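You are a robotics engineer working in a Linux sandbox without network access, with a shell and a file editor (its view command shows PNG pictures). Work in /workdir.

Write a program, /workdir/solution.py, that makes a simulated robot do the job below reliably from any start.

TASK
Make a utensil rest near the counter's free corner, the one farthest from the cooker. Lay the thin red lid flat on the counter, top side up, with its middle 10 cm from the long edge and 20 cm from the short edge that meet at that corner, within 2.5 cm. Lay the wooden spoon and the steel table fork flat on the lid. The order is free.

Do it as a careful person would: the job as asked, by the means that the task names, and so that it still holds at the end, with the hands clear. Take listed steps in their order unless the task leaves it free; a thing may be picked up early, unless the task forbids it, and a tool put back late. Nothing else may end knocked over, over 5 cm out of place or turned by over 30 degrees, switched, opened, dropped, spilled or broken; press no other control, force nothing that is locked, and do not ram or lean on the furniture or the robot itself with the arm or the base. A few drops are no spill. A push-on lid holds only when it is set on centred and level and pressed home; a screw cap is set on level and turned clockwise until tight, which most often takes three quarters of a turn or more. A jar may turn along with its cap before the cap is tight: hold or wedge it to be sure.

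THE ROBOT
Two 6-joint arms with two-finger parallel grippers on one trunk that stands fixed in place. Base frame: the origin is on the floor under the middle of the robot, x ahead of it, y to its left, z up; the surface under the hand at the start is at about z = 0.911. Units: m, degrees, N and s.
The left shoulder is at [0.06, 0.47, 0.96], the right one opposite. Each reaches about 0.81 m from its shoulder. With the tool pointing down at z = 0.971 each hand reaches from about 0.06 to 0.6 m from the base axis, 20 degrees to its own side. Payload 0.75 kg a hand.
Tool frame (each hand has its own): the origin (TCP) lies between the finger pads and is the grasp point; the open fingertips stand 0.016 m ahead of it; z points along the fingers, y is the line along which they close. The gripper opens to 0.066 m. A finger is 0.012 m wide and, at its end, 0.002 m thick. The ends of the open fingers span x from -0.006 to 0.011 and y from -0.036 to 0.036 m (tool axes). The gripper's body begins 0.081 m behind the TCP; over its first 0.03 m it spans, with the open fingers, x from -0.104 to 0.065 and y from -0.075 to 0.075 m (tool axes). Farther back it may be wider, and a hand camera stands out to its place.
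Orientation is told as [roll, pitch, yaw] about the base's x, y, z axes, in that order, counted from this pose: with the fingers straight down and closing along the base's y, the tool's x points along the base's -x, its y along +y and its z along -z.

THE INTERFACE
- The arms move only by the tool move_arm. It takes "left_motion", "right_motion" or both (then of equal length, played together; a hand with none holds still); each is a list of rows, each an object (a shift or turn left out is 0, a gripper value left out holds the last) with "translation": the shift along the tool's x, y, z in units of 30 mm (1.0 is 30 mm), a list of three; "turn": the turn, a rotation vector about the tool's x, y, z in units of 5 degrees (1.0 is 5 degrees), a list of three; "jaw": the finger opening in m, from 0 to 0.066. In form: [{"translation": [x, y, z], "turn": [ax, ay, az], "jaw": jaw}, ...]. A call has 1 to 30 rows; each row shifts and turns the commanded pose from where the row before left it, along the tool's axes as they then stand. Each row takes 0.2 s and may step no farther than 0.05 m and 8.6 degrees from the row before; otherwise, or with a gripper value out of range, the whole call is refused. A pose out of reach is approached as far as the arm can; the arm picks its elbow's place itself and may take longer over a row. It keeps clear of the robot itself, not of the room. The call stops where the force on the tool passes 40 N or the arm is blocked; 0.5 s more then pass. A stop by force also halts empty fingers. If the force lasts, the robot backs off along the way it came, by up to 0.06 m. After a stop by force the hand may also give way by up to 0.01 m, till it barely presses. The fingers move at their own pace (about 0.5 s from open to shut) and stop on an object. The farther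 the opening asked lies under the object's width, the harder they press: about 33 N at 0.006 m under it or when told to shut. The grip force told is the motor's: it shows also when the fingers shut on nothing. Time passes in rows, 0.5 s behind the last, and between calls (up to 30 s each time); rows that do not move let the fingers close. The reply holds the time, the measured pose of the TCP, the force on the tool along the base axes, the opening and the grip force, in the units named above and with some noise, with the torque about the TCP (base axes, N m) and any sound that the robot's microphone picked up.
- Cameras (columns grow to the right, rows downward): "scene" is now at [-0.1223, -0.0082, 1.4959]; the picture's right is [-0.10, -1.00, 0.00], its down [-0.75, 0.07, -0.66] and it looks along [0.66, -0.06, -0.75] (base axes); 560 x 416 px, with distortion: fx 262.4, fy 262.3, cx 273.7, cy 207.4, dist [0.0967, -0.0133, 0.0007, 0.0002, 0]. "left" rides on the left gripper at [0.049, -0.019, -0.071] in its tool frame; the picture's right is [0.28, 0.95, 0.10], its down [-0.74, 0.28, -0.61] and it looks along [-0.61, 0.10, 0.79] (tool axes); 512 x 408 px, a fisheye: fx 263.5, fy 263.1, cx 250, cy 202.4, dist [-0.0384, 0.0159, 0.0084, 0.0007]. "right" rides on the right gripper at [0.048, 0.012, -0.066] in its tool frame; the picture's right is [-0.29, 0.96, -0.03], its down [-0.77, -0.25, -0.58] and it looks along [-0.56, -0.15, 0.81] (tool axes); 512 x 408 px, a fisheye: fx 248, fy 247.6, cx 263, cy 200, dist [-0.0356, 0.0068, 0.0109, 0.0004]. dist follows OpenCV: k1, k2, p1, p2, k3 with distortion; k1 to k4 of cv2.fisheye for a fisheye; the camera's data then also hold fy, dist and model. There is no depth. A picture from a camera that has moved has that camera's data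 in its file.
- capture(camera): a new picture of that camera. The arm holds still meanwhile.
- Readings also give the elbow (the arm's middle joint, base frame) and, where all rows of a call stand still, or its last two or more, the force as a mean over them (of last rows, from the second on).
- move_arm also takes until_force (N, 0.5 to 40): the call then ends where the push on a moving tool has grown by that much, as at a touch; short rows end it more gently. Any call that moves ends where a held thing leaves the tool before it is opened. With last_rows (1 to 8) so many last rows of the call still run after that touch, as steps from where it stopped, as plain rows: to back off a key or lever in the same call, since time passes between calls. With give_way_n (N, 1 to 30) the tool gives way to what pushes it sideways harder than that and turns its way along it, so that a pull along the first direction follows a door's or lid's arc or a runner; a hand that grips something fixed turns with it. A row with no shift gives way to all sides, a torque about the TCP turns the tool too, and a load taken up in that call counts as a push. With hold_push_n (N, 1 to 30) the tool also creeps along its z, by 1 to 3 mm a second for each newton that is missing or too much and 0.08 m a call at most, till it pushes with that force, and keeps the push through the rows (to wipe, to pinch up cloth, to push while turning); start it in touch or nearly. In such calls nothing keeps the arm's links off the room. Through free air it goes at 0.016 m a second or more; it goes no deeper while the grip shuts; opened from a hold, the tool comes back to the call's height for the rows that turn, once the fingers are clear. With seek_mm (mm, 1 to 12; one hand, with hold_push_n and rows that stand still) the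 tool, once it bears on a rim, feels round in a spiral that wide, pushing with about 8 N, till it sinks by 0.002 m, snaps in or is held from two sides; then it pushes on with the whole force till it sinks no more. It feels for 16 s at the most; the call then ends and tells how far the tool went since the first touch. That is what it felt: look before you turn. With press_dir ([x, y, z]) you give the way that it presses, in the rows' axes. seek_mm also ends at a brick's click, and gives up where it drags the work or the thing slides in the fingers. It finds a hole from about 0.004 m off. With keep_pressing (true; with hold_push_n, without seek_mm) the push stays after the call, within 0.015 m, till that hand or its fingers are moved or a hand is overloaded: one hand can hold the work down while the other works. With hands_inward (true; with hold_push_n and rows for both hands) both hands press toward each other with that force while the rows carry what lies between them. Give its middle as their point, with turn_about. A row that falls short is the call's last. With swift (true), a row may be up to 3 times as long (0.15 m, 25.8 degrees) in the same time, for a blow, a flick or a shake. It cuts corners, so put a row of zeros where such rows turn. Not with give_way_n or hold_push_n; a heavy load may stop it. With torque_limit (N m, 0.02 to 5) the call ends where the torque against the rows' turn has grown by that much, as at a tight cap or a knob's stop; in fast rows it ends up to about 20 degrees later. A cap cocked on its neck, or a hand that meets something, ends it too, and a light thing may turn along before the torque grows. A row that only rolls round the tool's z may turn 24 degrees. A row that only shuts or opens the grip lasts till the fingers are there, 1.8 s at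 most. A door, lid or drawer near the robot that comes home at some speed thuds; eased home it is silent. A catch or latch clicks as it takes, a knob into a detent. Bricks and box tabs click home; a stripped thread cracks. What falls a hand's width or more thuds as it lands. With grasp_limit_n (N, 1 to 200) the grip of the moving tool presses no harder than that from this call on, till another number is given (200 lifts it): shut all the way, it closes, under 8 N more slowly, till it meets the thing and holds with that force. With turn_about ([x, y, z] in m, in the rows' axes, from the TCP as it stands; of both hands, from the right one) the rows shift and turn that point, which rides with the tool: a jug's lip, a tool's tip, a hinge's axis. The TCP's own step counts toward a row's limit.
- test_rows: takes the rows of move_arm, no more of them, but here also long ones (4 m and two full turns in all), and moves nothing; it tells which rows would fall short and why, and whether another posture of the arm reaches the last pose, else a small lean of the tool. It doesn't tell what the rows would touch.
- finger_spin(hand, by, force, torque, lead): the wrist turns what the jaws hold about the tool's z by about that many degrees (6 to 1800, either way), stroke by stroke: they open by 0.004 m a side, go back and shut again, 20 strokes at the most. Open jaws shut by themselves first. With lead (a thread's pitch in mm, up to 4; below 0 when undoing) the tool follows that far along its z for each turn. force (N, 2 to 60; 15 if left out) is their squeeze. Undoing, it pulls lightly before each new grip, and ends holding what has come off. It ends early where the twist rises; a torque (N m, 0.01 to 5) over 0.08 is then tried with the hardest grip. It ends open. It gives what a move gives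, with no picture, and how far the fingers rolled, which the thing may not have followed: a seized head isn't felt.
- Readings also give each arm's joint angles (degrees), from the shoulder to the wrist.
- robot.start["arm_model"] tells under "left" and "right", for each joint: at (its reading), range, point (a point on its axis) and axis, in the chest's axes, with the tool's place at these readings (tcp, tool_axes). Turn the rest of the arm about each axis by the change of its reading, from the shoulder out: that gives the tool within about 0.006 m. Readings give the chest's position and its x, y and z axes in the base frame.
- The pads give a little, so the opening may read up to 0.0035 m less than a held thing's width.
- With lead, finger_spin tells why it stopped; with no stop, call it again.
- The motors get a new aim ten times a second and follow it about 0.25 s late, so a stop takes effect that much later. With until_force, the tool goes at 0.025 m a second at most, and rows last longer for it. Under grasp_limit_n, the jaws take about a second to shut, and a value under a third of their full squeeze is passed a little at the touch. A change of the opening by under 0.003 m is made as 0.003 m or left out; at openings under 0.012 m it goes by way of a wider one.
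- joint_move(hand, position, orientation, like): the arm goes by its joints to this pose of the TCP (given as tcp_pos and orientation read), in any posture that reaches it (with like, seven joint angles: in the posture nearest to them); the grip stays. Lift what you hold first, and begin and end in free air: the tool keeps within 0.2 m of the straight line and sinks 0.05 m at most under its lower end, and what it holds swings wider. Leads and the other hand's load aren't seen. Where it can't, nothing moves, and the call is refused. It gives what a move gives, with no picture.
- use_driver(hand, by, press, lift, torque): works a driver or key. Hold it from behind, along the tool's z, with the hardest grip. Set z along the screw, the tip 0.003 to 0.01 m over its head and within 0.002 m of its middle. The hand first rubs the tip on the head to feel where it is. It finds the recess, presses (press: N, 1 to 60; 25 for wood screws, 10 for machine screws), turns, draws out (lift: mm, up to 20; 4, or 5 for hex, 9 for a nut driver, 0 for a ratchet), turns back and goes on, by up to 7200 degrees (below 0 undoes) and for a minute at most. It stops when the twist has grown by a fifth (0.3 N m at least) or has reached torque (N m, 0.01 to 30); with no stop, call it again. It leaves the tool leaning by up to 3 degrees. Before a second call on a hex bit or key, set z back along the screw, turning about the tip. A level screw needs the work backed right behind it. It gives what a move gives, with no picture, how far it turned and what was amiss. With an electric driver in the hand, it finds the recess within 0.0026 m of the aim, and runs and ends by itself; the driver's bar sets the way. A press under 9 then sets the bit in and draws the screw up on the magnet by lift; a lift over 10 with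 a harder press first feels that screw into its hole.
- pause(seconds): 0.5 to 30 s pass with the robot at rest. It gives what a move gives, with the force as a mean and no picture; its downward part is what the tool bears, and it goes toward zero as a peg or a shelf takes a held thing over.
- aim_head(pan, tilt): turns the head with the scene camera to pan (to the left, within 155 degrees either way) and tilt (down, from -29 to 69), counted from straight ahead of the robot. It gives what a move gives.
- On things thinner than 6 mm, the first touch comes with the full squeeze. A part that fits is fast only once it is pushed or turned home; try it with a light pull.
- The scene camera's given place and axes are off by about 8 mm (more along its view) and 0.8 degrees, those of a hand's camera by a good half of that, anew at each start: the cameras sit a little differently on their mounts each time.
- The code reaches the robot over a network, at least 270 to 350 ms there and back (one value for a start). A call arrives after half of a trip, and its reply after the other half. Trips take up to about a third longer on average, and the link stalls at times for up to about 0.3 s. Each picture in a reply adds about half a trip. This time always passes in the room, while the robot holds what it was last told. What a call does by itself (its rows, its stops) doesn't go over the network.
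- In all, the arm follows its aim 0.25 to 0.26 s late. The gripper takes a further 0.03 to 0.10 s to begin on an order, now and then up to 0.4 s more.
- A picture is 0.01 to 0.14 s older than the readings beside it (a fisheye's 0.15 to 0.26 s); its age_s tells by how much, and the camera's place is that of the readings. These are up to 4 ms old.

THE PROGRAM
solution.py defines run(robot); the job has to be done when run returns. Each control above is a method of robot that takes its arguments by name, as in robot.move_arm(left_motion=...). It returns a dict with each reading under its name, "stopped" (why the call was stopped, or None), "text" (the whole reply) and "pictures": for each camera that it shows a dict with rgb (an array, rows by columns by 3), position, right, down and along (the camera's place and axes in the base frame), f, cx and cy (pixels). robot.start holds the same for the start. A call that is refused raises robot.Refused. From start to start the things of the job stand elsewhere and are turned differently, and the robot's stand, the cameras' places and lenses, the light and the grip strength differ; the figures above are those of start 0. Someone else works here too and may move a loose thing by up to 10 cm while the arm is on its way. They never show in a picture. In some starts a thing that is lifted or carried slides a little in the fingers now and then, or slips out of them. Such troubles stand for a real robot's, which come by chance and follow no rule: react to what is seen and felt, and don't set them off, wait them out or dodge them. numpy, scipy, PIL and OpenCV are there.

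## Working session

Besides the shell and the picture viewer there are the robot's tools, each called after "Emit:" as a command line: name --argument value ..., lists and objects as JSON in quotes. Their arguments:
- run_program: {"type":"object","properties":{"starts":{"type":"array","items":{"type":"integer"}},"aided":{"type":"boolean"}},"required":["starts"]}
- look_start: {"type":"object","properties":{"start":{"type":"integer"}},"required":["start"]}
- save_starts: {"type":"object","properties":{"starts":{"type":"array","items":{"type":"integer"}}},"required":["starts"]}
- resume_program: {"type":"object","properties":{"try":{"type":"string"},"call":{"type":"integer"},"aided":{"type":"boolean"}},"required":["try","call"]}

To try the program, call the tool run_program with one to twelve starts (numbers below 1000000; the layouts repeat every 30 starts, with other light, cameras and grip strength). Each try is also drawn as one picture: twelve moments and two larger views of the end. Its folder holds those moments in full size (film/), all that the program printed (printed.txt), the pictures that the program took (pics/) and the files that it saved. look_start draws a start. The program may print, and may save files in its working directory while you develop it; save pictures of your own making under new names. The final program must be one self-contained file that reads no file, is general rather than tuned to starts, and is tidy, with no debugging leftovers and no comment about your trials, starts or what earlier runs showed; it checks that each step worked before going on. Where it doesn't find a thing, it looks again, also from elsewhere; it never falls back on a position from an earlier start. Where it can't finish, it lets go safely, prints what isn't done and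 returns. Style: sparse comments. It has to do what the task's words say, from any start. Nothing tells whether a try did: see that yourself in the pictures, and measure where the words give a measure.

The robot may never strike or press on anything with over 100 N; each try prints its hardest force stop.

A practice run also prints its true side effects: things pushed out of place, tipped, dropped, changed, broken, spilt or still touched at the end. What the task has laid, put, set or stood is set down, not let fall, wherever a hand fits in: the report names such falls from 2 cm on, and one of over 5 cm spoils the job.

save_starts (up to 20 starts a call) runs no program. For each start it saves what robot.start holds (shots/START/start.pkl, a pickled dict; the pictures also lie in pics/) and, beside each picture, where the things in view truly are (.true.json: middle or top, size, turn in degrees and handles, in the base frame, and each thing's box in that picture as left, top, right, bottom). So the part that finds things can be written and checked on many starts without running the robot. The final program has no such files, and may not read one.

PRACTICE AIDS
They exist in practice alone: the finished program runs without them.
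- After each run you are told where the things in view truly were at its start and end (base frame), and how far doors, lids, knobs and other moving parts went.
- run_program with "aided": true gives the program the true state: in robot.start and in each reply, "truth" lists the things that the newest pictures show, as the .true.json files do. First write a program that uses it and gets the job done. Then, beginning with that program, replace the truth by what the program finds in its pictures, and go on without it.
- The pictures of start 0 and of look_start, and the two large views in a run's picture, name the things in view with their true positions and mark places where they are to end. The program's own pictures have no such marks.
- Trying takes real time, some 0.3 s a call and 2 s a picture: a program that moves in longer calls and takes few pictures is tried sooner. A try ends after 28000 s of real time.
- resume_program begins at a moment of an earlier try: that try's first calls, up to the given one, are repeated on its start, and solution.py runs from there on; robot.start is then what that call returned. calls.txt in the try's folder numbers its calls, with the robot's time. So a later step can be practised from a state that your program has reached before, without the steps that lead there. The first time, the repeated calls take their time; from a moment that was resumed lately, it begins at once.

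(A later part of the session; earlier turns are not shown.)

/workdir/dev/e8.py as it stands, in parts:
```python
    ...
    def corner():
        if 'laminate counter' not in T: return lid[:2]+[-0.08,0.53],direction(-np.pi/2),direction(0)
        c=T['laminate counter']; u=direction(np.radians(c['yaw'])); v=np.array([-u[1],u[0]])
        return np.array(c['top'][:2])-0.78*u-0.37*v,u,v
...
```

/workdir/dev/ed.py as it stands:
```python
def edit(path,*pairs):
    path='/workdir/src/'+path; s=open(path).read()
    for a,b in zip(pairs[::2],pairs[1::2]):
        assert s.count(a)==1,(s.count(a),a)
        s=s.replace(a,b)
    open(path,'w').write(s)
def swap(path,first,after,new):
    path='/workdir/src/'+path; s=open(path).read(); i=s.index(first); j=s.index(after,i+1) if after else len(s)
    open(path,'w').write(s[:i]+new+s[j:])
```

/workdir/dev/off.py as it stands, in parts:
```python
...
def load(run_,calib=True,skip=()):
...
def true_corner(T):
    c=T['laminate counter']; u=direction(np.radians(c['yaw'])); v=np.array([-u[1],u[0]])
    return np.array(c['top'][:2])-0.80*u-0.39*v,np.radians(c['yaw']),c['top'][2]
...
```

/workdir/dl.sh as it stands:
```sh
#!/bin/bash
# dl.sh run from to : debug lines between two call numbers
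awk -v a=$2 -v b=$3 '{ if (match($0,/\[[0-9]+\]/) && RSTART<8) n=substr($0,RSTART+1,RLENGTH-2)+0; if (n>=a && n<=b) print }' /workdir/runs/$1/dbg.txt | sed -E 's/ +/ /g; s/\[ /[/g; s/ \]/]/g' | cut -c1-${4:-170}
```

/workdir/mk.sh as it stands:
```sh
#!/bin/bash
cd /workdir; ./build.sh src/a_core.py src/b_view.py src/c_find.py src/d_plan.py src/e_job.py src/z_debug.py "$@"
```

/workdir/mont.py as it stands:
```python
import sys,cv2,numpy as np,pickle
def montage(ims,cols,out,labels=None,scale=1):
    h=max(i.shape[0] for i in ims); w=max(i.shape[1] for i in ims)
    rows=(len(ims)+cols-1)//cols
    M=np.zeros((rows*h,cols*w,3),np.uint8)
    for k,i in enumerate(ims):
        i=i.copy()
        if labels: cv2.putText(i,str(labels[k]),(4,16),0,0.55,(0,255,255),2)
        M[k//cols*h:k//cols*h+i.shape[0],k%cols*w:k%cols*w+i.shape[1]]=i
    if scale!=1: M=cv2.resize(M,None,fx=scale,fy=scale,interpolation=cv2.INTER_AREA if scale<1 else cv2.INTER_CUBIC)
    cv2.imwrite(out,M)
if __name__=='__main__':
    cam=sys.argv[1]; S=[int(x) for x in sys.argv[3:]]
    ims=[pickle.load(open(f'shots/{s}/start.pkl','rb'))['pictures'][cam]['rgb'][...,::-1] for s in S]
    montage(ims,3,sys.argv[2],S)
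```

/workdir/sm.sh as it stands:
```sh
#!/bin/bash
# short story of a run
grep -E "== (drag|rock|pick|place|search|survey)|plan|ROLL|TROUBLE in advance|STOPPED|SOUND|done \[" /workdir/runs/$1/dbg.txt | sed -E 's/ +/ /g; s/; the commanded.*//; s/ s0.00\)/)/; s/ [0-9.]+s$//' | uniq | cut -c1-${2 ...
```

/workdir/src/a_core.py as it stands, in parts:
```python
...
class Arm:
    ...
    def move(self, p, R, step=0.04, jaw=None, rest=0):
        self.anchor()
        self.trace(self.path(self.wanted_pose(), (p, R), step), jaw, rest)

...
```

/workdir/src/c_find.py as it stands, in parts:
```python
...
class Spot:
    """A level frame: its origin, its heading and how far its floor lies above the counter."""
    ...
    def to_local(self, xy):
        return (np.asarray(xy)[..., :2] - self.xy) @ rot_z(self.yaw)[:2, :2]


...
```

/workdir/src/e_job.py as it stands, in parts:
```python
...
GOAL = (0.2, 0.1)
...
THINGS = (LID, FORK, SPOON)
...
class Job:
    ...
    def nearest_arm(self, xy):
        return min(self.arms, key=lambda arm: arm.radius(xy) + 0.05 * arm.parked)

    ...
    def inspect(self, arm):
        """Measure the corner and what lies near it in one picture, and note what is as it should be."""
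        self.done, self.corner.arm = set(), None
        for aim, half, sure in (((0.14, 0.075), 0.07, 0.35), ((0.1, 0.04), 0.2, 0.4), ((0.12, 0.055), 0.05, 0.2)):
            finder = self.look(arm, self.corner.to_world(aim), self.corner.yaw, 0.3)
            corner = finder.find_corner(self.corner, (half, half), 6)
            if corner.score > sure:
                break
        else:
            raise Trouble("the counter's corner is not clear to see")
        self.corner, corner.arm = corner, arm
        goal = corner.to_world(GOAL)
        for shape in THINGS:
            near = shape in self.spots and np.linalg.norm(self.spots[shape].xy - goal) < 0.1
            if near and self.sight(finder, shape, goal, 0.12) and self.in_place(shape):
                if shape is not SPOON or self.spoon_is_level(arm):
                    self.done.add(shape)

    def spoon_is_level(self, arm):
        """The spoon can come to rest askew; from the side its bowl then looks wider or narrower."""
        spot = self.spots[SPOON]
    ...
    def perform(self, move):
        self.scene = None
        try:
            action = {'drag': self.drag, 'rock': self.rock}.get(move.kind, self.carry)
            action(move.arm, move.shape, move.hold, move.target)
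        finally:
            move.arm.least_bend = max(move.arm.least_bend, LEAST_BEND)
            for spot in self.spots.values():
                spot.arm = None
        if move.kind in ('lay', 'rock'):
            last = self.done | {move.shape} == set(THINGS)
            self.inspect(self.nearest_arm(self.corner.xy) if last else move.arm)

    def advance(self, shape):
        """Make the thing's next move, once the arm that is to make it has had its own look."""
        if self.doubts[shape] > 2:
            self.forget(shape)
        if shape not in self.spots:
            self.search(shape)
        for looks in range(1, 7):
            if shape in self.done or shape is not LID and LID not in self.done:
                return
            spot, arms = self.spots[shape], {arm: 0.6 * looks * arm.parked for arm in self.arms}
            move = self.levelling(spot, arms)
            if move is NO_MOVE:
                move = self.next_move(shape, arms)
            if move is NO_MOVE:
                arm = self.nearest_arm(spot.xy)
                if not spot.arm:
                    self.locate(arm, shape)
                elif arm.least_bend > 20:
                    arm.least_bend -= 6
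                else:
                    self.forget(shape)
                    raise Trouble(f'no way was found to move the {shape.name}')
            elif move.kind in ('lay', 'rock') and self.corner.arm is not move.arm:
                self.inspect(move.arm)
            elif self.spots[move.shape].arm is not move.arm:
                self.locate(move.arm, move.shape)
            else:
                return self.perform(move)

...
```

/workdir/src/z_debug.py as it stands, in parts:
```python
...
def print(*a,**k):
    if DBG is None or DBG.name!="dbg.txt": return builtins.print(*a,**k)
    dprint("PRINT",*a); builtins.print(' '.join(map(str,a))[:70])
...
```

Emit:
run_program --starts '[304,316,1010,1016,274,295,315,300,229,215,254,309]' --aided true

```text
start 304: the program ran to its end; ended at 286 s after 114 calls; force stops 0; side effects: none; picture: runs/040_start304/film.png
truly, at the start (base frame, m): lid middle [0.349, -0.166, 0.928], turned -87.0 degrees; wooden spoon middle [0.605, 0.006, 0.917], turned -120.0 degrees; fork middle [0.661, 0.243, 0.92], turned -133.0 degrees; pepper mill head middle [0.556, -0.439, 1.052], turned to 0.0 degrees (shut 0.0, open 360.0)
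truly, at the end (base frame, m): lid middle [0.393, 0.143, 0.928], turned -79.0 degrees; laminate counter top [0.706, -0.449, 0.909], turned -87.0 degrees; wooden spoon middle [0.407, 0.181, 0.943], turned -78.0 degrees; fork middle [0.37, 0.161, 0.944], turned -79.0 degrees
truly, parts that move: pepper mill head turns from 0 (shut) to 360 (open) degrees: 0 at the start, 0 to 0 on the way, 0 at the end
The spoon and the fork lie on the lid near the corner.
calls 115 t 286

start 316: the program ran to its end; ended at 370 s after 137 calls; force stops 0; side effects: none; picture: runs/040_start316/film.png
truly, at the start (base frame, m): lid middle [0.363, -0.24, 0.919], turned -63.0 degrees; laminate counter top [0.637, -0.439, 0.9], turned -92.0 degrees; wooden spoon middle [0.567, -0.158, 0.908], turned -10.0 degrees; fork middle [0.584, 0.114, 0.912], turned -36.0 degrees; potato masher middle [0.594, -0.366, 0.93], turned 98.0 degrees; pepper mill head middle [0.54, -0.511, 1.043], turned to 0.0 degrees (shut 0.0, open 360.0); pepper mill middle [0.54, -0.511, 0.96], turned -127.0 degrees
truly, at the end (base frame, m): lid middle [0.364, 0.17, 0.919], turned -91.0 degrees; laminate counter top [0.637, -0.439, 0.9], turned -92.0 degrees; wooden spoon middle [0.382, 0.13, 0.934], turned 90.0 degrees; fork middle [0.342, 0.199, 0.935], turned -91.0 degrees
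truly, parts that move: pepper mill head turns from 0 (shut) to 360 (open) degrees: 0 at the start, 0 to 0 on the way, 0 at the end
The spoon and the fork lie on the lid near the corner.
calls 138 t 370

start 1010: the program ran to its end; ended at 207 s after 83 calls; force stops 0; side effects: none; picture: runs/040_start1010/film.png
truly, at the start (base frame, m): lid middle [0.357, -0.144, 0.934], turned -90.0 degrees; laminate counter top [0.648, -0.307, 0.915], turned -90.0 degrees; wooden spoon middle [0.469, -0.019, 0.923], turned 180.0 degrees; fork middle [0.63, 0.125, 0.926], turned 28.0 degrees
truly, at the end (base frame, m): lid middle [0.356, 0.29, 0.934], turned -91.0 degrees; laminate counter top [0.648, -0.307, 0.915], turned -90.0 degrees; wooden spoon middle [0.373, 0.331, 0.949], turned -92.0 degrees; fork middle [0.334, 0.269, 0.95], turned 88.0 degrees
truly, parts that move: pepper mill head turns from 0 (shut) to 360 (open) degrees: 0 at the start, 0 to 0 on the way, 0 at the end
The spoon and the fork lie on the lid near the corner.
calls 84 t 206

start 1016: the program ran to its end; ended at 243 s after 107 calls; force stops 0; side effects: none; picture: runs/040_start1016/film.png
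truly, at the start (base frame, m): lid middle [0.363, -0.016, 0.922], turned -92.0 degrees; laminate counter top [0.643, -0.178, 0.903], turned -96.0 degrees; wooden spoon middle [0.597, 0.185, 0.911], turned 20.0 degrees; fork middle [0.57, 0.379, 0.914], turned 75.0 degrees; salt shaker middle [0.5, -0.38, 0.947], turned -115.0 degrees; pepper mill head middle [0.531, -0.286, 1.046], turned to 0.0 degrees (shut 0.0, open 360.0); pepper mill middle [0.531, -0.286, 0.963], turned -124.0 degrees; peeled avocado half middle [0.663, -0.606, 0.923]; peeled avocado half middle [0.704, -0.543, 0.923]; peeled avocado half middle [0.711, -0.582, 0.943]; potato masher middle [0.586, -0.178, 0.933], turned 123.0 degrees; avocado chunk middle [0.705, -0.625, 0.93]; tomato piece middle [0.725, -0.625, 0.947]; tomato piece middle [0.718, -0.649, 0.947]; tomato piece middle [0.734, -0.612, 0.948]; clear food tub middle [0.731, -0.609, 0.939], turned -96.0 degrees
truly, at the end (base frame, m): lid middle [0.421, 0.453, 0.922], turned -98.0 degrees; laminate counter top [0.643, -0.178, 0.903], turned -96.0 degrees; wooden spoon middle [0.443, 0.48, 0.937], turned -97.0 degrees; fork middle [0.4, 0.437, 0.938], turned 84.0 degrees
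truly, parts that move: pepper mill head turns from 0 (shut) to 360 (open) degrees: 0 at the start, 0 to 0 on the way, 0 at the end; citrus press lever turns from 143 (shut) to 0 (open) degrees: -0 at the start, -0 to -0 on the way, -0 at the end
the left arm stopped: stopped in row 20 (left hand): the held thing le
the left arm stopped: stopped in row 6 (left hand): the held thing lef
The spoon and the fork lie on the lid near the corner.
calls 108 t 243

start 274: the program ran to its end; ended at 302 s after 121 calls; force stops 0; side effects: none; picture: runs/040_start274/film.png
truly, at the start (base frame, m): lid middle [0.349, -0.166, 0.928], turned -87.0 degrees; laminate counter top [0.706, -0.449, 0.909], turned -87.0 degrees; wooden spoon middle [0.605, 0.006, 0.917], turned -120.0 degrees; fork middle [0.661, 0.243, 0.92], turned -133.0 degrees
truly, at the end (base frame, m): lid middle [0.396, 0.139, 0.928], turned -81.0 degrees; laminate counter top [0.706, -0.449, 0.909], turned -87.0 degrees; wooden spoon middle [0.41, 0.18, 0.943], turned -81.0 degrees; fork middle [0.374, 0.158, 0.944], turned -81.0 degrees
truly, parts that move: pepper mill head turns from 0 (shut) to 360 (open) degrees: 0 at the start, 0 to 0 on the way, 0 at the end
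The spoon and the fork lie on the lid near the corner.
calls 122 t 302

start 295: the program ran to its end; ended at 295 s after 121 calls; force stops 0; side effects: none; picture: runs/040_start295/film.png
truly, at the start (base frame, m): lid middle [0.404, 0.057, 0.934], turned -100.0 degrees; laminate counter top [0.668, -0.224, 0.916], turned -95.0 degrees; wooden spoon middle [0.579, 0.199, 0.923], turned -106.0 degrees; fork middle [0.729, 0.442, 0.926], turned -43.0 degrees; salt shaker middle [0.557, -0.388, 0.96], turned -135.0 degrees; pepper mill head middle [0.588, -0.295, 1.059], turned to 0.0 degrees (shut 0.0, open 360.0); pepper mill middle [0.588, -0.295, 0.975], turned -116.0 degrees
truly, at the end (base frame, m): lid middle [0.442, 0.402, 0.934], turned -90.0 degrees; laminate counter top [0.668, -0.224, 0.916], turned -95.0 degrees; wooden spoon middle [0.464, 0.363, 0.949], turned 91.0 degrees; fork middle [0.425, 0.413, 0.951], turned -90.0 degrees
truly, parts that move: pepper mill head turns from 0 (shut) to 360 (open) degrees: 0 at the start, 0 to 0 on the way, 0 at the end
the left arm stopped: stopped in row 7 (left hand): the held thing lef
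The spoon and the fork lie on the lid near the corner.
calls 122 t 295

start 315: the program ran to its end; ended at 348 s after 137 calls; force stops 0; side effects: none; picture: runs/040_start315/film.png
truly, at the start (base frame, m): lid middle [0.413, -0.25, 0.926], turned -46.0 degrees; laminate counter top [0.701, -0.381, 0.907], turned -90.0 degrees; wooden spoon middle [0.558, -0.092, 0.915], turned -8.0 degrees; fork middle [0.486, 0.066, 0.918], turned -170.0 degrees
truly, at the end (base frame, m): lid middle [0.417, 0.217, 0.926], turned -92.0 degrees; laminate counter top [0.701, -0.381, 0.907], turned -90.0 degrees; wooden spoon middle [0.437, 0.182, 0.941], turned 88.0 degrees; fork middle [0.399, 0.239, 0.942], turned -92.0 degrees
truly, parts that move: pepper mill head turns from 0 (shut) to 360 (open) degrees: 0 at the start, 0 to 0 on the way, 0 at the end
The spoon and the fork lie on the lid near the corner.
calls 138 t 348

start 300: the program ran to its end; ended at 231 s after 88 calls; force stops 0; side effects: none; picture: runs/040_start300/film.png
truly, at the start (base frame, m): lid middle [0.415, -0.203, 0.929], turned -86.0 degrees; laminate counter top [0.715, -0.423, 0.911], turned -85.0 degrees; wooden spoon middle [0.516, -0.101, 0.919], turned -74.0 degrees; fork middle [0.515, 0.205, 0.922], turned 66.0 degrees; pepper mill head middle [0.594, -0.477, 1.054], turned to 0.0 degrees (shut 0.0, open 360.0); pepper mill middle [0.594, -0.477, 0.97], turned -69.0 degrees; salt shaker middle [0.676, -0.606, 0.955], turned -90.0 degrees
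truly, at the end (base frame, m): lid middle [0.381, 0.151, 0.929], turned -82.0 degrees; laminate counter top [0.715, -0.423, 0.911], turned -85.0 degrees; wooden spoon middle [0.395, 0.189, 0.945], turned -82.0 degrees; fork middle [0.364, 0.133, 0.946], turned 98.0 degrees
truly, parts that move: pepper mill head turns from 0 (shut) to 360 (open) degrees: 0 at the start, 0 to 0 on the way, 0 at the end
The spoon and the fork lie on the lid near the corner.
calls 89 t 230

start 229: the program ran to its end; ended at 258 s after 113 calls; force stops 0; side effects: none; picture: runs/040_start229/film.png
truly, at the start (base frame, m): lid middle [0.371, -0.705, 0.934], turned -37.0 degrees; laminate counter top [0.662, -0.921, 0.915], turned -88.0 degrees; wooden spoon middle [0.583, -0.523, 0.923], turned -138.0 degrees; fork middle [0.616, -0.281, 0.927], turned -10.0 degrees
truly, at the end (base frame, m): lid middle [0.355, -0.331, 0.934], turned -89.0 degrees; laminate counter top [0.662, -0.921, 0.915], turned -88.0 degrees; wooden spoon middle [0.374, -0.37, 0.949], turned 91.0 degrees; fork middle [0.339, -0.307, 0.951], turned -89.0 degrees
truly, parts that move: cutlery cupboard drawer slides from 0 (shut) to 380 (open) mm: 59.6 at the start, 59.6 to 59.6 on the way, 59.6 at the end; pepper mill head turns from 0 (shut) to 360 (open) degrees: 0 at the start, 0 to 0 on the way, 0 at the end
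the right arm stopped: stopped in row 1 (right hand): the held thing l
the fork has moved
the right arm stopped: stopped in row 8 (right hand): the held thing l
The spoon and the fork lie on the lid near the corner.
calls 114 t 258

start 215: the program ran to its end; ended at 217 s after 87 calls; force stops 0; side effects: none; picture: runs/040_start215/film.png
truly, at the start (base frame, m): lid middle [0.347, -0.075, 0.925], turned -85.0 degrees; wooden spoon middle [0.51, 0.146, 0.914], turned 66.0 degrees; fork middle [0.621, 0.292, 0.917], turned -92.0 degrees; pepper mill head middle [0.528, -0.327, 1.049], turned to 0.0 degrees (shut 0.0, open 360.0); pepper mill middle [0.528, -0.327, 0.966], turned -53.0 degrees; potato masher middle [0.611, -0.175, 0.936], turned 141.0 degrees
truly, at the end (base frame, m): lid middle [0.375, 0.221, 0.925], turned -91.0 degrees; wooden spoon middle [0.392, 0.186, 0.94], turned 89.0 degrees; fork middle [0.357, 0.251, 0.941], turned -91.0 degrees
truly, parts that move: pepper mill head turns from 0 (shut) to 360 (open) degrees: 0 at the start, 0 to 0 on the way, 0 at the end
The spoon and the fork lie on the lid near the corner.
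calls 88 t 216

start 254: the program ran to its end; ended at 238 s after 104 calls; force stops 0; side effects: none; picture: runs/040_start254/film.png
truly, at the start (base frame, m): lid middle [0.378, 0.073, 0.93], turned -91.0 degrees; laminate counter top [0.647, -0.14, 0.911], turned -95.0 degrees; wooden spoon middle [0.513, 0.134, 0.919], turned 93.0 degrees; fork middle [0.655, 0.347, 0.922], turned -3.0 degrees; pepper mill head middle [0.498, -0.258, 1.054], turned to 0.0 degrees (shut 0.0, open 360.0); pepper mill middle [0.498, -0.258, 0.971], turned -84.0 degrees; salt shaker middle [0.588, -0.354, 0.955], turned -127.0 degrees; peeled avocado half middle [0.673, -0.568, 0.931]
truly, at the end (base frame, m): lid middle [0.416, 0.483, 0.93], turned -95.0 degrees; laminate counter top [0.647, -0.14, 0.911], turned -95.0 degrees; wooden spoon middle [0.434, 0.449, 0.945], turned 85.0 degrees; fork middle [0.393, 0.455, 0.946], turned 85.0 degrees
truly, parts that move: pepper mill head turns from 0 (shut) to 360 (open) degrees: 0 at the start, 0 to 0 on the way, 0 at the end
the left arm stopped: stopped in row 7 (left hand): the held thing lef
the left arm stopped: stopped in row 9 (left hand): the held thing lef
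The spoon and the fork lie on the lid near the corner.
calls 105 t 238

start 309: the program ran to its end; ended at 368 s after 138 calls; force stops 0; side effects: none; picture: runs/040_start309/film.png
truly, at the start (base frame, m): lid middle [0.434, -0.25, 0.93], turned -69.0 degrees; laminate counter top [0.718, -0.359, 0.911], turned -90.0 degrees; wooden spoon middle [0.564, -0.016, 0.919], turned -92.0 degrees; fork middle [0.726, 0.194, 0.923], turned 28.0 degrees; pepper mill head middle [0.583, -0.578, 1.054], turned to 0.0 degrees (shut 0.0, open 360.0); pepper mill middle [0.583, -0.578, 0.971], turned -89.0 degrees; salt shaker middle [0.636, -0.627, 0.955], turned -90.0 degrees; potato masher middle [0.645, -0.36, 0.941], turned 57.0 degrees
truly, at the end (base frame, m): lid middle [0.432, 0.245, 0.93], turned -90.0 degrees; laminate counter top [0.718, -0.359, 0.911], turned -90.0 degrees; wooden spoon middle [0.452, 0.278, 0.945], turned -91.0 degrees; fork middle [0.412, 0.217, 0.947], turned 90.0 degrees
truly, parts that move: pepper mill head turns from 0 (shut) to 360 (open) degrees: 0 at the start, 0 to 0 on the way, 0 at the end; citrus press lever turns from 143 (shut) to 0 (open) degrees: -0 at the start, -0 to -0 on the way, -0 at the end
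the fork has moved
The spoon and the fork lie on the lid near the corner.
calls 139 t 368
```

```bash
cd /workdir && cat > dev/ev.py <<'E'
exec(open('/workdir/dev/off.py').read())
import re
for d in sorted(glob.glob(f'runs/{sys.argv[1]}*')):
    L=pickle.load(open(d+'/log.pkl','rb')); T={}
    for n,k,r in L:
        for t in r.get('truth') or []: T[t['name']]=t
    s=open(d+'/dbg.txt').read(); out=d[14:]
    if 'laminate counter' in T:
        c,yaw,z=true_corner(T); lid=Spot(T['lid']['centre'],np.radians(T['lid']['yaw'])); e=(Spot(c,yaw).to_local(lid.xy)-GOAL)*1000
        out+=f" lid {e.round()}"
    m=re.findall(r'lid at \[ ?([-\d.]+) +([-\d.]+)',s)[-1]; out+=f' meas {((np.array(m,float)-GOAL)*1000).round()}'
    C=[float(x) for x in re.findall(r'corner \(.* s([\d.]+)\)',s)]
    F=max(np.linalg.norm(r[h+'_force']) for n,k,r in L for h in('left','right') if h+'_force' in r)
    print(out,'corner',C[0],min(C[1:]),'roll',re.findall(r'ROLL ([-\d]+)',s),'hover',min(re.findall(r'== (?:pick|drag|rock)[^\n]*\n(?:[^\n]*\n){1,3}? +\[\d+\] track \w+ half 0.02 [^\n]* s([\d.]+)\)',s)),'F %.0f'%F,'surveys',s.count('== survey'),'missed',s.count('PRINT the fingers'))
E
python3 dev/ev.py 040 | tr -d "'"; python3 dev/ev.py 039 | tr -d "'"; ./sm.sh 040_start295 | grep -v "plan\|search"
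```

```text
1010 lid [ 3. -2.] meas [0. 2.] corner 0.73 0.4 roll [0] hover 0.40 F 30 surveys 1 missed 0
1016 lid [-4.  3.] meas [-6.  4.] corner 0.77 0.78 roll [2] hover 0.52 F 27 surveys 1 missed 0
215 lid [-6.  5.] meas [-6.  5.] corner 0.77 0.73 roll [0] hover 0.61 F 32 surveys 1 missed 0
229 lid [-0.  4.] meas [-2.  2.] corner 0.49 0.64 roll [-2] hover 0.16 F 32 surveys 1 missed 0
254 lid [-0.  6.] meas [-0.  5.] corner 0.76 0.79 roll [0] hover 0.51 F 24 surveys 1 missed 0
274 lid [-3. 11.] meas [-3.  7.] corner 0.68 0.67 roll [-17, -1] hover 0.40 F 29 surveys 1 missed 0
295 lid [-4. 10.] meas [-4.  8.] corner 0.79 0.8 roll [0] hover 0.50 F 26 surveys 1 missed 0
300 lid [-1.  7.] meas [0. 4.] corner 0.7 0.66 roll [1] hover 0.46 F 33 surveys 1 missed 0
304 lid [-8.  8.] meas [-7.  5.] corner 0.66 0.73 roll [-0] hover 0.55 F 24 surveys 1 missed 0
309 lid [-4.  4.] meas [-4.  1.] corner 0.75 0.75 roll [-18, -1] hover 0.08 F 30 surveys 1 missed 0
315 lid [2. 6.] meas [1. 3.] corner 0.72 0.57 roll [0] hover 0.57 F 32 surveys 1 missed 0
316 lid [ 1. -4.] meas [-2. -4.] corner 0.72 0.7 roll [-6, -16, -0] hover 0.55 F 32 surveys 1 missed 0
203 lid [1. 9.] meas [-1. 11.] corner 0.76 0.79 roll [2] hover 0.57 F 29 surveys 1 missed 0
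264 lid [-1. -2.] meas [-6. -1.] corner 0.7 0.62 roll [2] hover 0.35 F 32 surveys 1 missed 0
283 lid [1. 6.] meas [-2.  7.] corner 0.69 0.75 roll [-2] hover 0.18 F 28 surveys 1 missed 0
289 lid [-2.  3.] meas [-3.  1.] corner 0.47 0.57 roll [-13, 2] hover 0.34 F 24 surveys 1 missed 0
290 lid [ 2. -3.] meas [-0.  1.] corner 0.71 0.72 roll [-3] hover 0.07 F 28 surveys 1 missed 0
299 lid [ 1. 10.] meas [2. 4.] corner 0.78 0.68 roll [-17, -1] hover 0.37 F 28 surveys 1 missed 0
303 lid [1. 0.] meas [-3.  4.] corner 0.59 0.0 roll [3] hover 0.49 F 26 surveys 1 missed 0
304 lid [2. 9.] meas [1. 5.] corner 0.66 0.67 roll [] hover 0.23 F 30 surveys 4 missed 0
306 lid [ -3. -12.] meas [-6. -8.] corner 0.71 0.81 roll [-13, 4] hover 0.38 F 28 surveys 1 missed 0
308 lid [2. 7.] meas [1. 6.] corner 0.62 0.58 roll [-12, -12, 4] hover 0.38 F 30 surveys 1 missed 0
316 lid [ 1. -1.] meas [-1. -2.] corner 0.72 0.7 roll [-4] hover 0.54 F 32 surveys 1 missed 0
317 lid [ 0. -1.] meas [-1.  1.] corner 0.74 0.76 roll [-3] hover 0.60 F 28 surveys 1 missed 0
[0] == survey
 done [] lid at [0.5421 0.1086]
[44] == pick left lid 
[51] == place left lid 
 done ['lid'] lid at [0.1944 0.1082]
[60] == pick left fork 
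[67] == place left fork 
 done ['fork', 'lid'] lid at [0.1961 0.1076] fork [ 9. 17.] 179°
[78] == drag left spoon 
[87] == pick left spoon 
[94] == place left spoon 
[95] STOPPED stopped in row 7 (left hand): the held thing left the tool
 TROUBLE in advance the left arm stopped: stopped in row 7 (left hand): the held thing left the tool
 done ['fork', 'lid'] lid at [0.1961 0.1076] fork [10. 18.] 179°
[102] == pick left spoon 
[109] == place left spoon 
 [119] ROLL 0.4 err [0. 3.] -0° tilt 1 z [0.941, 0.958]
 done ['fork', 'lid', 'spoon'] lid at [0.1961 0.1076] fork [13. 18.] -180° spoon [-37. -19.] 1°
```

```bash
cd /workdir && ./sm.sh 040_start316 | tail -22; ./dl.sh 040_start316 104 130 | grep -E "==|corner"; ./dl.sh 040_start295 8 44 | grep -E "find|==" | cut -c1-140
```

```text
[49] == pick left lid 
[57] == place left lid 
 done ['lid'] lid at [0.198 0.0991]
 plan fork [] 1 lay fork:l 0.8 [-33 24°] -> (0.350,0.192,-92° l0.025)
[66] == pick left fork 
[73] == place left fork 
 done ['fork', 'lid'] lid at [0.1956 0.0959] fork [38. 21.] 179°
 plan spoon [] 1 lay spoon:r 3.9 [-25 42°] -> (0.382,0.135,89° l0.0275)
 done ['lid'] lid at [0.2002 0.0961] fork [41. 19.] 179°
 plan spoon [] 1 lay spoon:r 3.6 [-25 42°] -> (0.382,0.137,90° l0.0275)
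[90] == pick right spoon 
[99] == place right spoon 
 [109] ROLL -6.8 err [ 5. -1.] 0° tilt 14 z [0.92, 0.948]
 done ['spoon', 'lid'] lid at [0.1987 0.0967] fork [40. 20.] 178° spoon [-34. -13.] 1°
 plan fork [] 1 lay fork:l 5.2 [-22 18°] -> (0.343,0.193,-90° l0.025)
 [117] ROLL -16.8 err [-0. 1.] 0° tilt 14 z [0.92, 0.948]
 done ['lid'] lid at [0.196 0.0962] fork [41. 21.] 178° spoon [-38. -12.] 1°
 plan fork [] 1 lay fork:l 5.2 [-12 18°] -> (0.343,0.192,-91° l0.025)
[117] == pick left fork 
[124] == place left fork 
 [135] ROLL -0.8 err [-1. 1.] 0° tilt 0 z [0.926, 0.942]
 done ['fork', 'lid', 'spoon'] lid at [0.1985 0.0963] fork [28. 23.] 180° spoon [-40. -16.] 1°
[105] == inspect right
 corner (0.277,0.374,-92° l0.0 s0.70)
[109] == advance fork
[109] == inspect left
 corner (0.276,0.369,-92° l0.0 s0.73)
[117] == pick left fork 
[124] == place left fork 
[129] == let_go left
 [8] find lid half (0.28, 0.46) (0.411,0.055,80° l0.0 s0.95) seen 1.00 size 1.01 next [0.18, 0.1] err [0. 8.] -0° tilt 0 z [0.926, 0.942]
 [8] find spoon half (0.28, 0.46) (0.583,0.194,-106° l0.0 s0.87) seen 1.00 size 0.98 next [0.25, 0.25] err [3. 5.] -0° tilt 0 z [0.916, 0.93
 [8] find spoon half (0.28, 0.46) (0.551,0.190,-106° l0.0275 s0.85) seen 1.00 size 0.97 next [0.29, 0.25] err [16. -25.] -0° tilt 0 z [0.916
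[8] == search spoon
[8] == search fork
 [8] find fork half (0.28, 0.46) (0.842,0.197,-171° l0.0 s0.70) seen 1.00 size 0.88 next [0.65, 0.55] err [250. -102.] -128° tilt 0 z [0.916
[9] == calibrate left 
 [17] find fork half 0.16 (0.640,-0.070,-106° l0.0 s0.23) seen 0.99 size 0.92 next [0.16, 0.15] err [284. -435.] -63° tilt 0 z [0.916, 0.936
 [17] find fork half 0.16 (0.625,-0.056,-106° l0.025 s0.18) seen 0.94 size 0.88 next [0.16, 0.13] err [264. -435.] -63° tilt 0 z [0.916, 0.9
 [19] find fork half 0.16 (0.876,0.184,9° l0.0 s0.14) seen 1.00 size 0.88 next [0.14, 0.13] err [283. -88.] 52° tilt 0 z [0.916, 0.936]
[22] == calibrate right 
 [30] find fork half 0.16 (0.752,0.024,98° l0.0 s0.16) seen 1.00 size 1.08 next [0.16, 0.16] err [302. -290.] 141° tilt 0 z [0.916, 0.936]
 [32] find fork half 0.16 (0.751,0.078,-88° l0.0 s0.17) seen 1.00 size 1.00 next [0.17, 0.17] err [264. -252.] -45° tilt 0 z [0.916, 0.936]
 [38] find fork half 0.16 (0.286,-0.065,-98° l0.0 s0.13) seen 1.00 size 0.88 next [0.13, 0.13] err [22. -673.] -55° tilt 0 z [0.916, 0.936]
 [38] find fork half 0.16 (0.281,-0.085,-98° l0.025 s0.14) seen 1.00 size 0.88 next [0.13, 0.12] err [32. -691.] -55° tilt 0 z [0.916, 0.936
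 [40] find fork half 0.16 (0.726,0.442,-43° l0.0 s0.57) seen 0.89 size 1.06 next [0.14, 0.12] err [-2. -2.] -0° tilt 0 z [0.916, 0.936]
[40] == advance lid
[40] == inspect left
[42] == locate left lid
 [44] find lid half 0.14 (0.404,0.055,80° l0.0 s0.94) seen 1.00 size 1.01 next [0.2, 0.09] err [2. -0.] -0° tilt 0 z [0.926, 0.942]
[44] == pick left lid 
```

```bash
cd /workdir && python3 - <<'E'
exec(open('/workdir/dev/ed.py').read())
edit('e_job.py','''            last = self.done | {move.shape} == set(THINGS)
            self.inspect(self.nearest_arm(self.corner.xy) if last else move.arm)
''','''            self.inspect(move.arm)
''','''                    self.done.add(shape)
''','''                    self.done.add(shape)
        if self.done == set(THINGS) and self.nearest_arm(goal) is not arm:
            self.inspect(self.nearest_arm(goal))
''')
import json,glob,collections
S=collections.Counter()
for f in glob.glob('/workdir/shots/*/pics/000_scene.true.json'):
    d=json.load(open(f)); d=d if isinstance(d,list) else d.get('things',d)
    for t in d:
        if t['name'] in('lid','fork','wooden spoon'): S[t['name'],t['tilt']]+=1
print(S)
E
./mk.sh
```

```text
Counter({('lid', 0): 159, ('wooden spoon', 0): 159, ('fork', 0): 159})
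1579 solution.py
```

Emit:
run_program --starts '[1020,1021,1022,1023,1024,1025,1026,1027,1028,1029,1030,1031]'

```text
start 1020: the program ran to its end; ended at 240 s after 89 calls; force stops 0; side effects: none; picture: runs/041_start1020/film.png
truly, at the start (base frame, m): lid middle [0.415, -0.203, 0.929], turned -86.0 degrees; laminate counter top [0.715, -0.423, 0.911], turned -85.0 degrees; wooden spoon middle [0.516, -0.101, 0.919], turned -74.0 degrees; fork middle [0.515, 0.205, 0.922], turned 66.0 degrees
truly, at the end (base frame, m): lid middle [0.381, 0.146, 0.929], turned -88.0 degrees; laminate counter top [0.715, -0.423, 0.911], turned -85.0 degrees; wooden spoon middle [0.399, 0.179, 0.945], turned -89.0 degrees; fork middle [0.362, 0.12, 0.946], turned 91.0 degrees
truly, parts that move: pepper mill head turns from 0 (shut) to 360 (open) degrees: 0 at the start, 0 to 0 on the way, 0 at the end
The spoon and the fork lie on the lid near the corner.
calls 90 t 240

start 1021: the program ran to its end; ended at 277 s after 110 calls; force stops 0; side effects: none; picture: runs/041_start1021/film.png
truly, at the start (base frame, m): lid middle [0.415, -0.2, 0.923], turned -58.0 degrees; wooden spoon middle [0.432, 0.041, 0.912], turned -155.0 degrees; fork middle [0.637, 0.182, 0.915], turned -149.0 degrees
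truly, at the end (base frame, m): lid middle [0.364, 0.23, 0.923], turned -86.0 degrees; laminate counter top [0.709, -0.342, 0.904], turned -85.0 degrees; wooden spoon middle [0.387, 0.191, 0.938], turned 93.0 degrees; fork middle [0.345, 0.249, 0.939], turned -86.0 degrees
truly, parts that move: pepper mill head turns from 0 (shut) to 360 (open) degrees: 0 at the start, 0 to 0 on the way, 0 at the end
The spoon and the fork lie on the lid near the corner.
calls 111 t 277

start 1022: the simulator could not run this start; take another

start 1023: the program ran to its end; ended at 192 s after 82 calls; force stops 0; side effects: none; picture: runs/041_start1023/film.png
truly, at the start (base frame, m): lid middle [0.356, -0.777, 0.928], turned -91.0 degrees; laminate counter top [0.579, -1.079, 0.91], turned -93.0 degrees; wooden spoon middle [0.537, -0.601, 0.917], turned 94.0 degrees; fork middle [0.663, -0.439, 0.921], turned 71.0 degrees
truly, at the end (base frame, m): lid middle [0.318, -0.465, 0.928], turned -93.0 degrees; laminate counter top [0.579, -1.079, 0.91], turned -93.0 degrees; wooden spoon middle [0.339, -0.5, 0.943], turned 87.0 degrees; fork middle [0.298, -0.491, 0.945], turned 87.0 degrees
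truly, parts that move: pepper mill head turns from 0 (shut) to 360 (open) degrees: 0 at the start, 0 to 0 on the way, 0 at the end
The spoon and the fork lie on the lid near the corner.
calls 83 t 192

start 1024: the program ran to its end; ended at 296 s after 113 calls; force stops 0; side effects: none; picture: runs/041_start1024/film.png
truly, at the start (base frame, m): lid middle [0.349, -0.166, 0.928], turned -87.0 degrees; wooden spoon middle [0.605, 0.006, 0.917], turned -120.0 degrees; fork middle [0.661, 0.243, 0.92], turned -133.0 degrees; pepper mill head middle [0.556, -0.439, 1.052], turned to 0.0 degrees (shut 0.0, open 360.0)
truly, at the end (base frame, m): lid middle [0.398, 0.137, 0.928], turned -90.0 degrees; laminate counter top [0.706, -0.449, 0.909], turned -87.0 degrees; wooden spoon middle [0.418, 0.169, 0.943], turned -90.0 degrees; fork middle [0.376, 0.162, 0.944], turned -90.0 degrees
truly, parts that move: pepper mill head turns from 0 (shut) to 360 (open) degrees: 0 at the start, 0 to 0 on the way, 0 at the end
The spoon and the fork lie on the lid near the corner.
calls 114 t 296

start 1025: the program ran to its end; ended at 237 s after 95 calls; force stops 0; side effects: none; picture: runs/041_start1025/film.png
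truly, at the start (base frame, m): lid middle [0.347, -0.075, 0.925], turned -85.0 degrees; wooden spoon middle [0.51, 0.146, 0.914], turned 66.0 degrees; fork middle [0.621, 0.292, 0.917], turned -92.0 degrees; pepper mill head middle [0.528, -0.327, 1.049], turned to 0.0 degrees (shut 0.0, open 360.0); pepper mill middle [0.528, -0.327, 0.966], turned -53.0 degrees; potato masher middle [0.611, -0.175, 0.936], turned 141.0 degrees
truly, at the end (base frame, m): lid middle [0.375, 0.223, 0.925], turned -83.0 degrees; wooden spoon middle [0.401, 0.191, 0.94], turned 97.0 degrees; fork middle [0.354, 0.246, 0.941], turned -83.0 degrees
truly, parts that move: pepper mill head turns from 0 (shut) to 360 (open) degrees: 0 at the start, 0 to 0 on the way, 0 at the end
The spoon and the fork lie on the lid near the corner.
calls 96 t 237

start 1026: the program ran to its end; ended at 341 s after 128 calls; force stops 0; side effects: none; picture: runs/041_start1026/film.png
truly, at the start (base frame, m): lid middle [0.448, -0.097, 0.93], turned -121.0 degrees; wooden spoon middle [0.596, 0.103, 0.919], turned 99.0 degrees; fork middle [0.672, 0.269, 0.922], turned -73.0 degrees
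truly, at the end (base frame, m): lid middle [0.39, 0.199, 0.93], turned -82.0 degrees; laminate counter top [0.745, -0.365, 0.912], turned -84.0 degrees; wooden spoon middle [0.416, 0.166, 0.945], turned 99.0 degrees; fork middle [0.372, 0.218, 0.947], turned -83.0 degrees
truly, parts that move: pepper mill head turns from 0 (shut) to 360 (open) degrees: 0 at the start, 0 to 0 on the way, 0 at the end; citrus press lever turns from 143 (shut) to 0 (open) degrees: -0 at the start, -0 to -0 on the way, -0 at the end
The spoon and the fork lie on the lid near the corner.
calls 129 t 340

start 1027: the program ran to its end; ended at 286 s after 112 calls; force stops 0; side effects: none; picture: runs/041_start1027/film.png
truly, at the start (base frame, m): lid middle [0.454, -0.137, 0.922], turned -141.0 degrees; laminate counter top [0.697, -0.417, 0.904], turned -88.0 degrees; wooden spoon middle [0.53, 0.03, 0.912], turned -180.0 degrees; fork middle [0.602, 0.233, 0.914], turned -101.0 degrees; salt shaker middle [0.628, -0.537, 0.948], turned -97.0 degrees; pepper mill head middle [0.603, -0.402, 1.047], turned to 0.0 degrees (shut 0.0, open 360.0); pepper mill middle [0.603, -0.402, 0.963], turned -51.0 degrees
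truly, at the end (base frame, m): lid middle [0.393, 0.176, 0.922], turned -89.0 degrees; laminate counter top [0.697, -0.417, 0.904], turned -88.0 degrees; wooden spoon middle [0.415, 0.138, 0.937], turned 92.0 degrees; fork middle [0.374, 0.199, 0.938], turned -89.0 degrees
truly, parts that move: pepper mill head turns from 0 (shut) to 360 (open) degrees: 0 at the start, 0 to 0 on the way, 0 at the end
The spoon and the fork lie on the lid near the corner.
calls 113 t 286

start 1028: the program ran to its end; ended at 376 s after 138 calls; force stops 0; side effects: none; picture: runs/041_start1028/film.png
truly, at the start (base frame, m): lid middle [0.396, -0.36, 0.923], turned -89.0 degrees; wooden spoon middle [0.613, -0.124, 0.912], turned -52.0 degrees; fork middle [0.669, 0.089, 0.916], turned -30.0 degrees
truly, at the end (base frame, m): lid middle [0.412, 0.064, 0.923], turned -91.0 degrees; laminate counter top [0.693, -0.546, 0.905], turned -91.0 degrees; wooden spoon middle [0.432, 0.032, 0.938], turned 89.0 degrees; fork middle [0.397, 0.086, 0.94], turned -94.0 degrees
truly, parts that move: pepper mill head turns from 0 (shut) to 360 (open) degrees: 0 at the start, 0 to 0 on the way, 0 at the end
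the right arm stopped: stopped in row 2 (right hand): the held thing l
The spoon and the fork lie on the lid near the corner.
calls 139 t 375

start 1029: the program ran to its end; ended at 548 s after 217 calls; force stops 0; side effects: none; picture: runs/041_start1029/film.png
truly, at the start (base frame, m): lid middle [0.434, -0.25, 0.93], turned -69.0 degrees; laminate counter top [0.718, -0.359, 0.911], turned -90.0 degrees; wooden spoon middle [0.564, -0.016, 0.919], turned -92.0 degrees; fork middle [0.726, 0.194, 0.923], turned 28.0 degrees
truly, at the end (base frame, m): lid middle [0.433, 0.241, 0.93], turned -92.0 degrees; laminate counter top [0.718, -0.359, 0.911], turned -90.0 degrees; wooden spoon middle [0.416, 0.273, 0.945], turned -93.0 degrees; fork middle [0.752, 0.23, 0.923], turned 44.0 degrees
truly, parts that move: pepper mill head turns from 0 (shut) to 360 (open) degrees: 0 at the start, 0 to 0 on the way, 0 at the end
Not in place: fork
calls 218 t 548

start 1030: the program ran to its end; ended at 329 s after 129 calls; force stops 0; side effects: none; picture: runs/041_start1030/film.png
truly, at the start (base frame, m): lid middle [0.41, -0.423, 0.923], turned -86.0 degrees; laminate counter top [0.717, -0.528, 0.905], turned -83.0 degrees; wooden spoon middle [0.553, -0.177, 0.913], turned -105.0 degrees; fork middle [0.667, -0.206, 0.916], turned -131.0 degrees
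truly, at the end (base frame, m): lid middle [0.357, 0.035, 0.923], turned -83.0 degrees; laminate counter top [0.717, -0.528, 0.905], turned -83.0 degrees; wooden spoon middle [0.373, 0.073, 0.939], turned -83.0 degrees; fork middle [0.336, 0.054, 0.94], turned -83.0 degrees
truly, parts that move: pepper mill head turns from 0 (shut) to 360 (open) degrees: 0 at the start, 0 to 0 on the way, 0 at the end; citrus press lever turns from 143 (shut) to 0 (open) degrees: -0 at the start, -0 to -0 on the way, -0 at the end
the right arm stopped: stopped in row 8 (right hand): the held thing l
the right arm stopped: stopped in row 1 (right hand): the held thing l
the spoon has moved
The spoon and the fork lie on the lid near the corner.
calls 130 t 329

start 1031: the program ran to its end; ended at 475 s after 160 calls; force stops 0; side effects: none; picture: runs/041_start1031/film.png
truly, at the start (base frame, m): lid middle [0.436, -0.337, 0.927], turned -27.0 degrees; laminate counter top [0.736, -0.528, 0.909], turned -84.0 degrees; wooden spoon middle [0.612, -0.237, 0.917], turned 169.0 degrees; fork middle [0.542, 0.06, 0.919], turned 116.0 degrees; potato masher middle [0.663, -0.454, 0.939], turned 58.0 degrees; pepper mill middle [0.704, -0.607, 0.968], turned -44.0 degrees
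truly, at the end (base frame, m): lid middle [0.39, 0.041, 0.927], turned -82.0 degrees; laminate counter top [0.736, -0.528, 0.909], turned -84.0 degrees; wooden spoon middle [0.399, 0.082, 0.942], turned -82.0 degrees; fork middle [0.375, 0.015, 0.943], turned 99.0 degrees
truly, parts that move: pepper mill head turns from 0 (shut) to 360 (open) degrees: 0 at the start, 0 to 0 on the way, 0 at the end; citrus press lever turns from 143 (shut) to 0 (open) degrees: -0 at the start, -0 to -0 on the way, -0 at the end
the spoon has moved
the spoon has moved
The spoon and the fork lie on the lid near the corner.
calls 161 t 475
```

```bash
cd /workdir && ls && ls runs 2>/dev/null | tail -20; cat sm.sh dl.sh mk.sh build.sh; wc -l src/*.py
```

```text
__pycache__
build.sh
crops.py
dev
dl.sh
last.py
mk.sh
mont.py
pics
runs
shots
sm.sh
solution.py
src
start0
summ.py
v
040_start229
040_start254
040_start274
040_start295
040_start300
040_start304
040_start309
040_start315
040_start316
041_start1020
041_start1021
041_start1023
041_start1024
041_start1025
041_start1026
041_start1027
041_start1028
041_start1029
041_start1030
041_start1031
#!/bin/bash
# short story of a run
grep -E "== (drag|rock|pick|place|search|survey)|plan|ROLL|TROUBLE in advance|STOPPED|SOUND|done \[" /workdir/runs/$1/dbg.txt | sed -E 's/ +/ /g; s/; the commanded.*//; s/ s0.00\)/)/; s/ [0-9.]+s$//' | uniq | cut -c1-${2:-130}
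#!/bin/bash
# dl.sh run from to : debug lines between two call numbers
awk -v a=$2 -v b=$3 '{ if (match($0,/\[[0-9]+\]/) && RSTART<8) n=substr($0,RSTART+1,RLENGTH-2)+0; if (n>=a && n<=b) print }' /workdir/runs/$1/dbg.txt | sed -E 's/ +/ /g; s/\[ /[/g; s/ \]/]/g' | cut -c1-${4:-170}
#!/bin/bash
cd /workdir; ./build.sh src/a_core.py src/b_view.py src/c_find.py src/d_plan.py src/e_job.py src/z_debug.py "$@"
#!/bin/bash
# usage: build.sh file...  (appended after the sources given)
cd /workdir; cat "$@" > solution.py; python3 -m py_compile solution.py && wc -l solution.py
  285 src/a_core.py
  209 src/b_view.py
  278 src/c_find.py
  221 src/d_plan.py
  489 src/e_job.py
   97 src/z_debug.py
 1579 total
```

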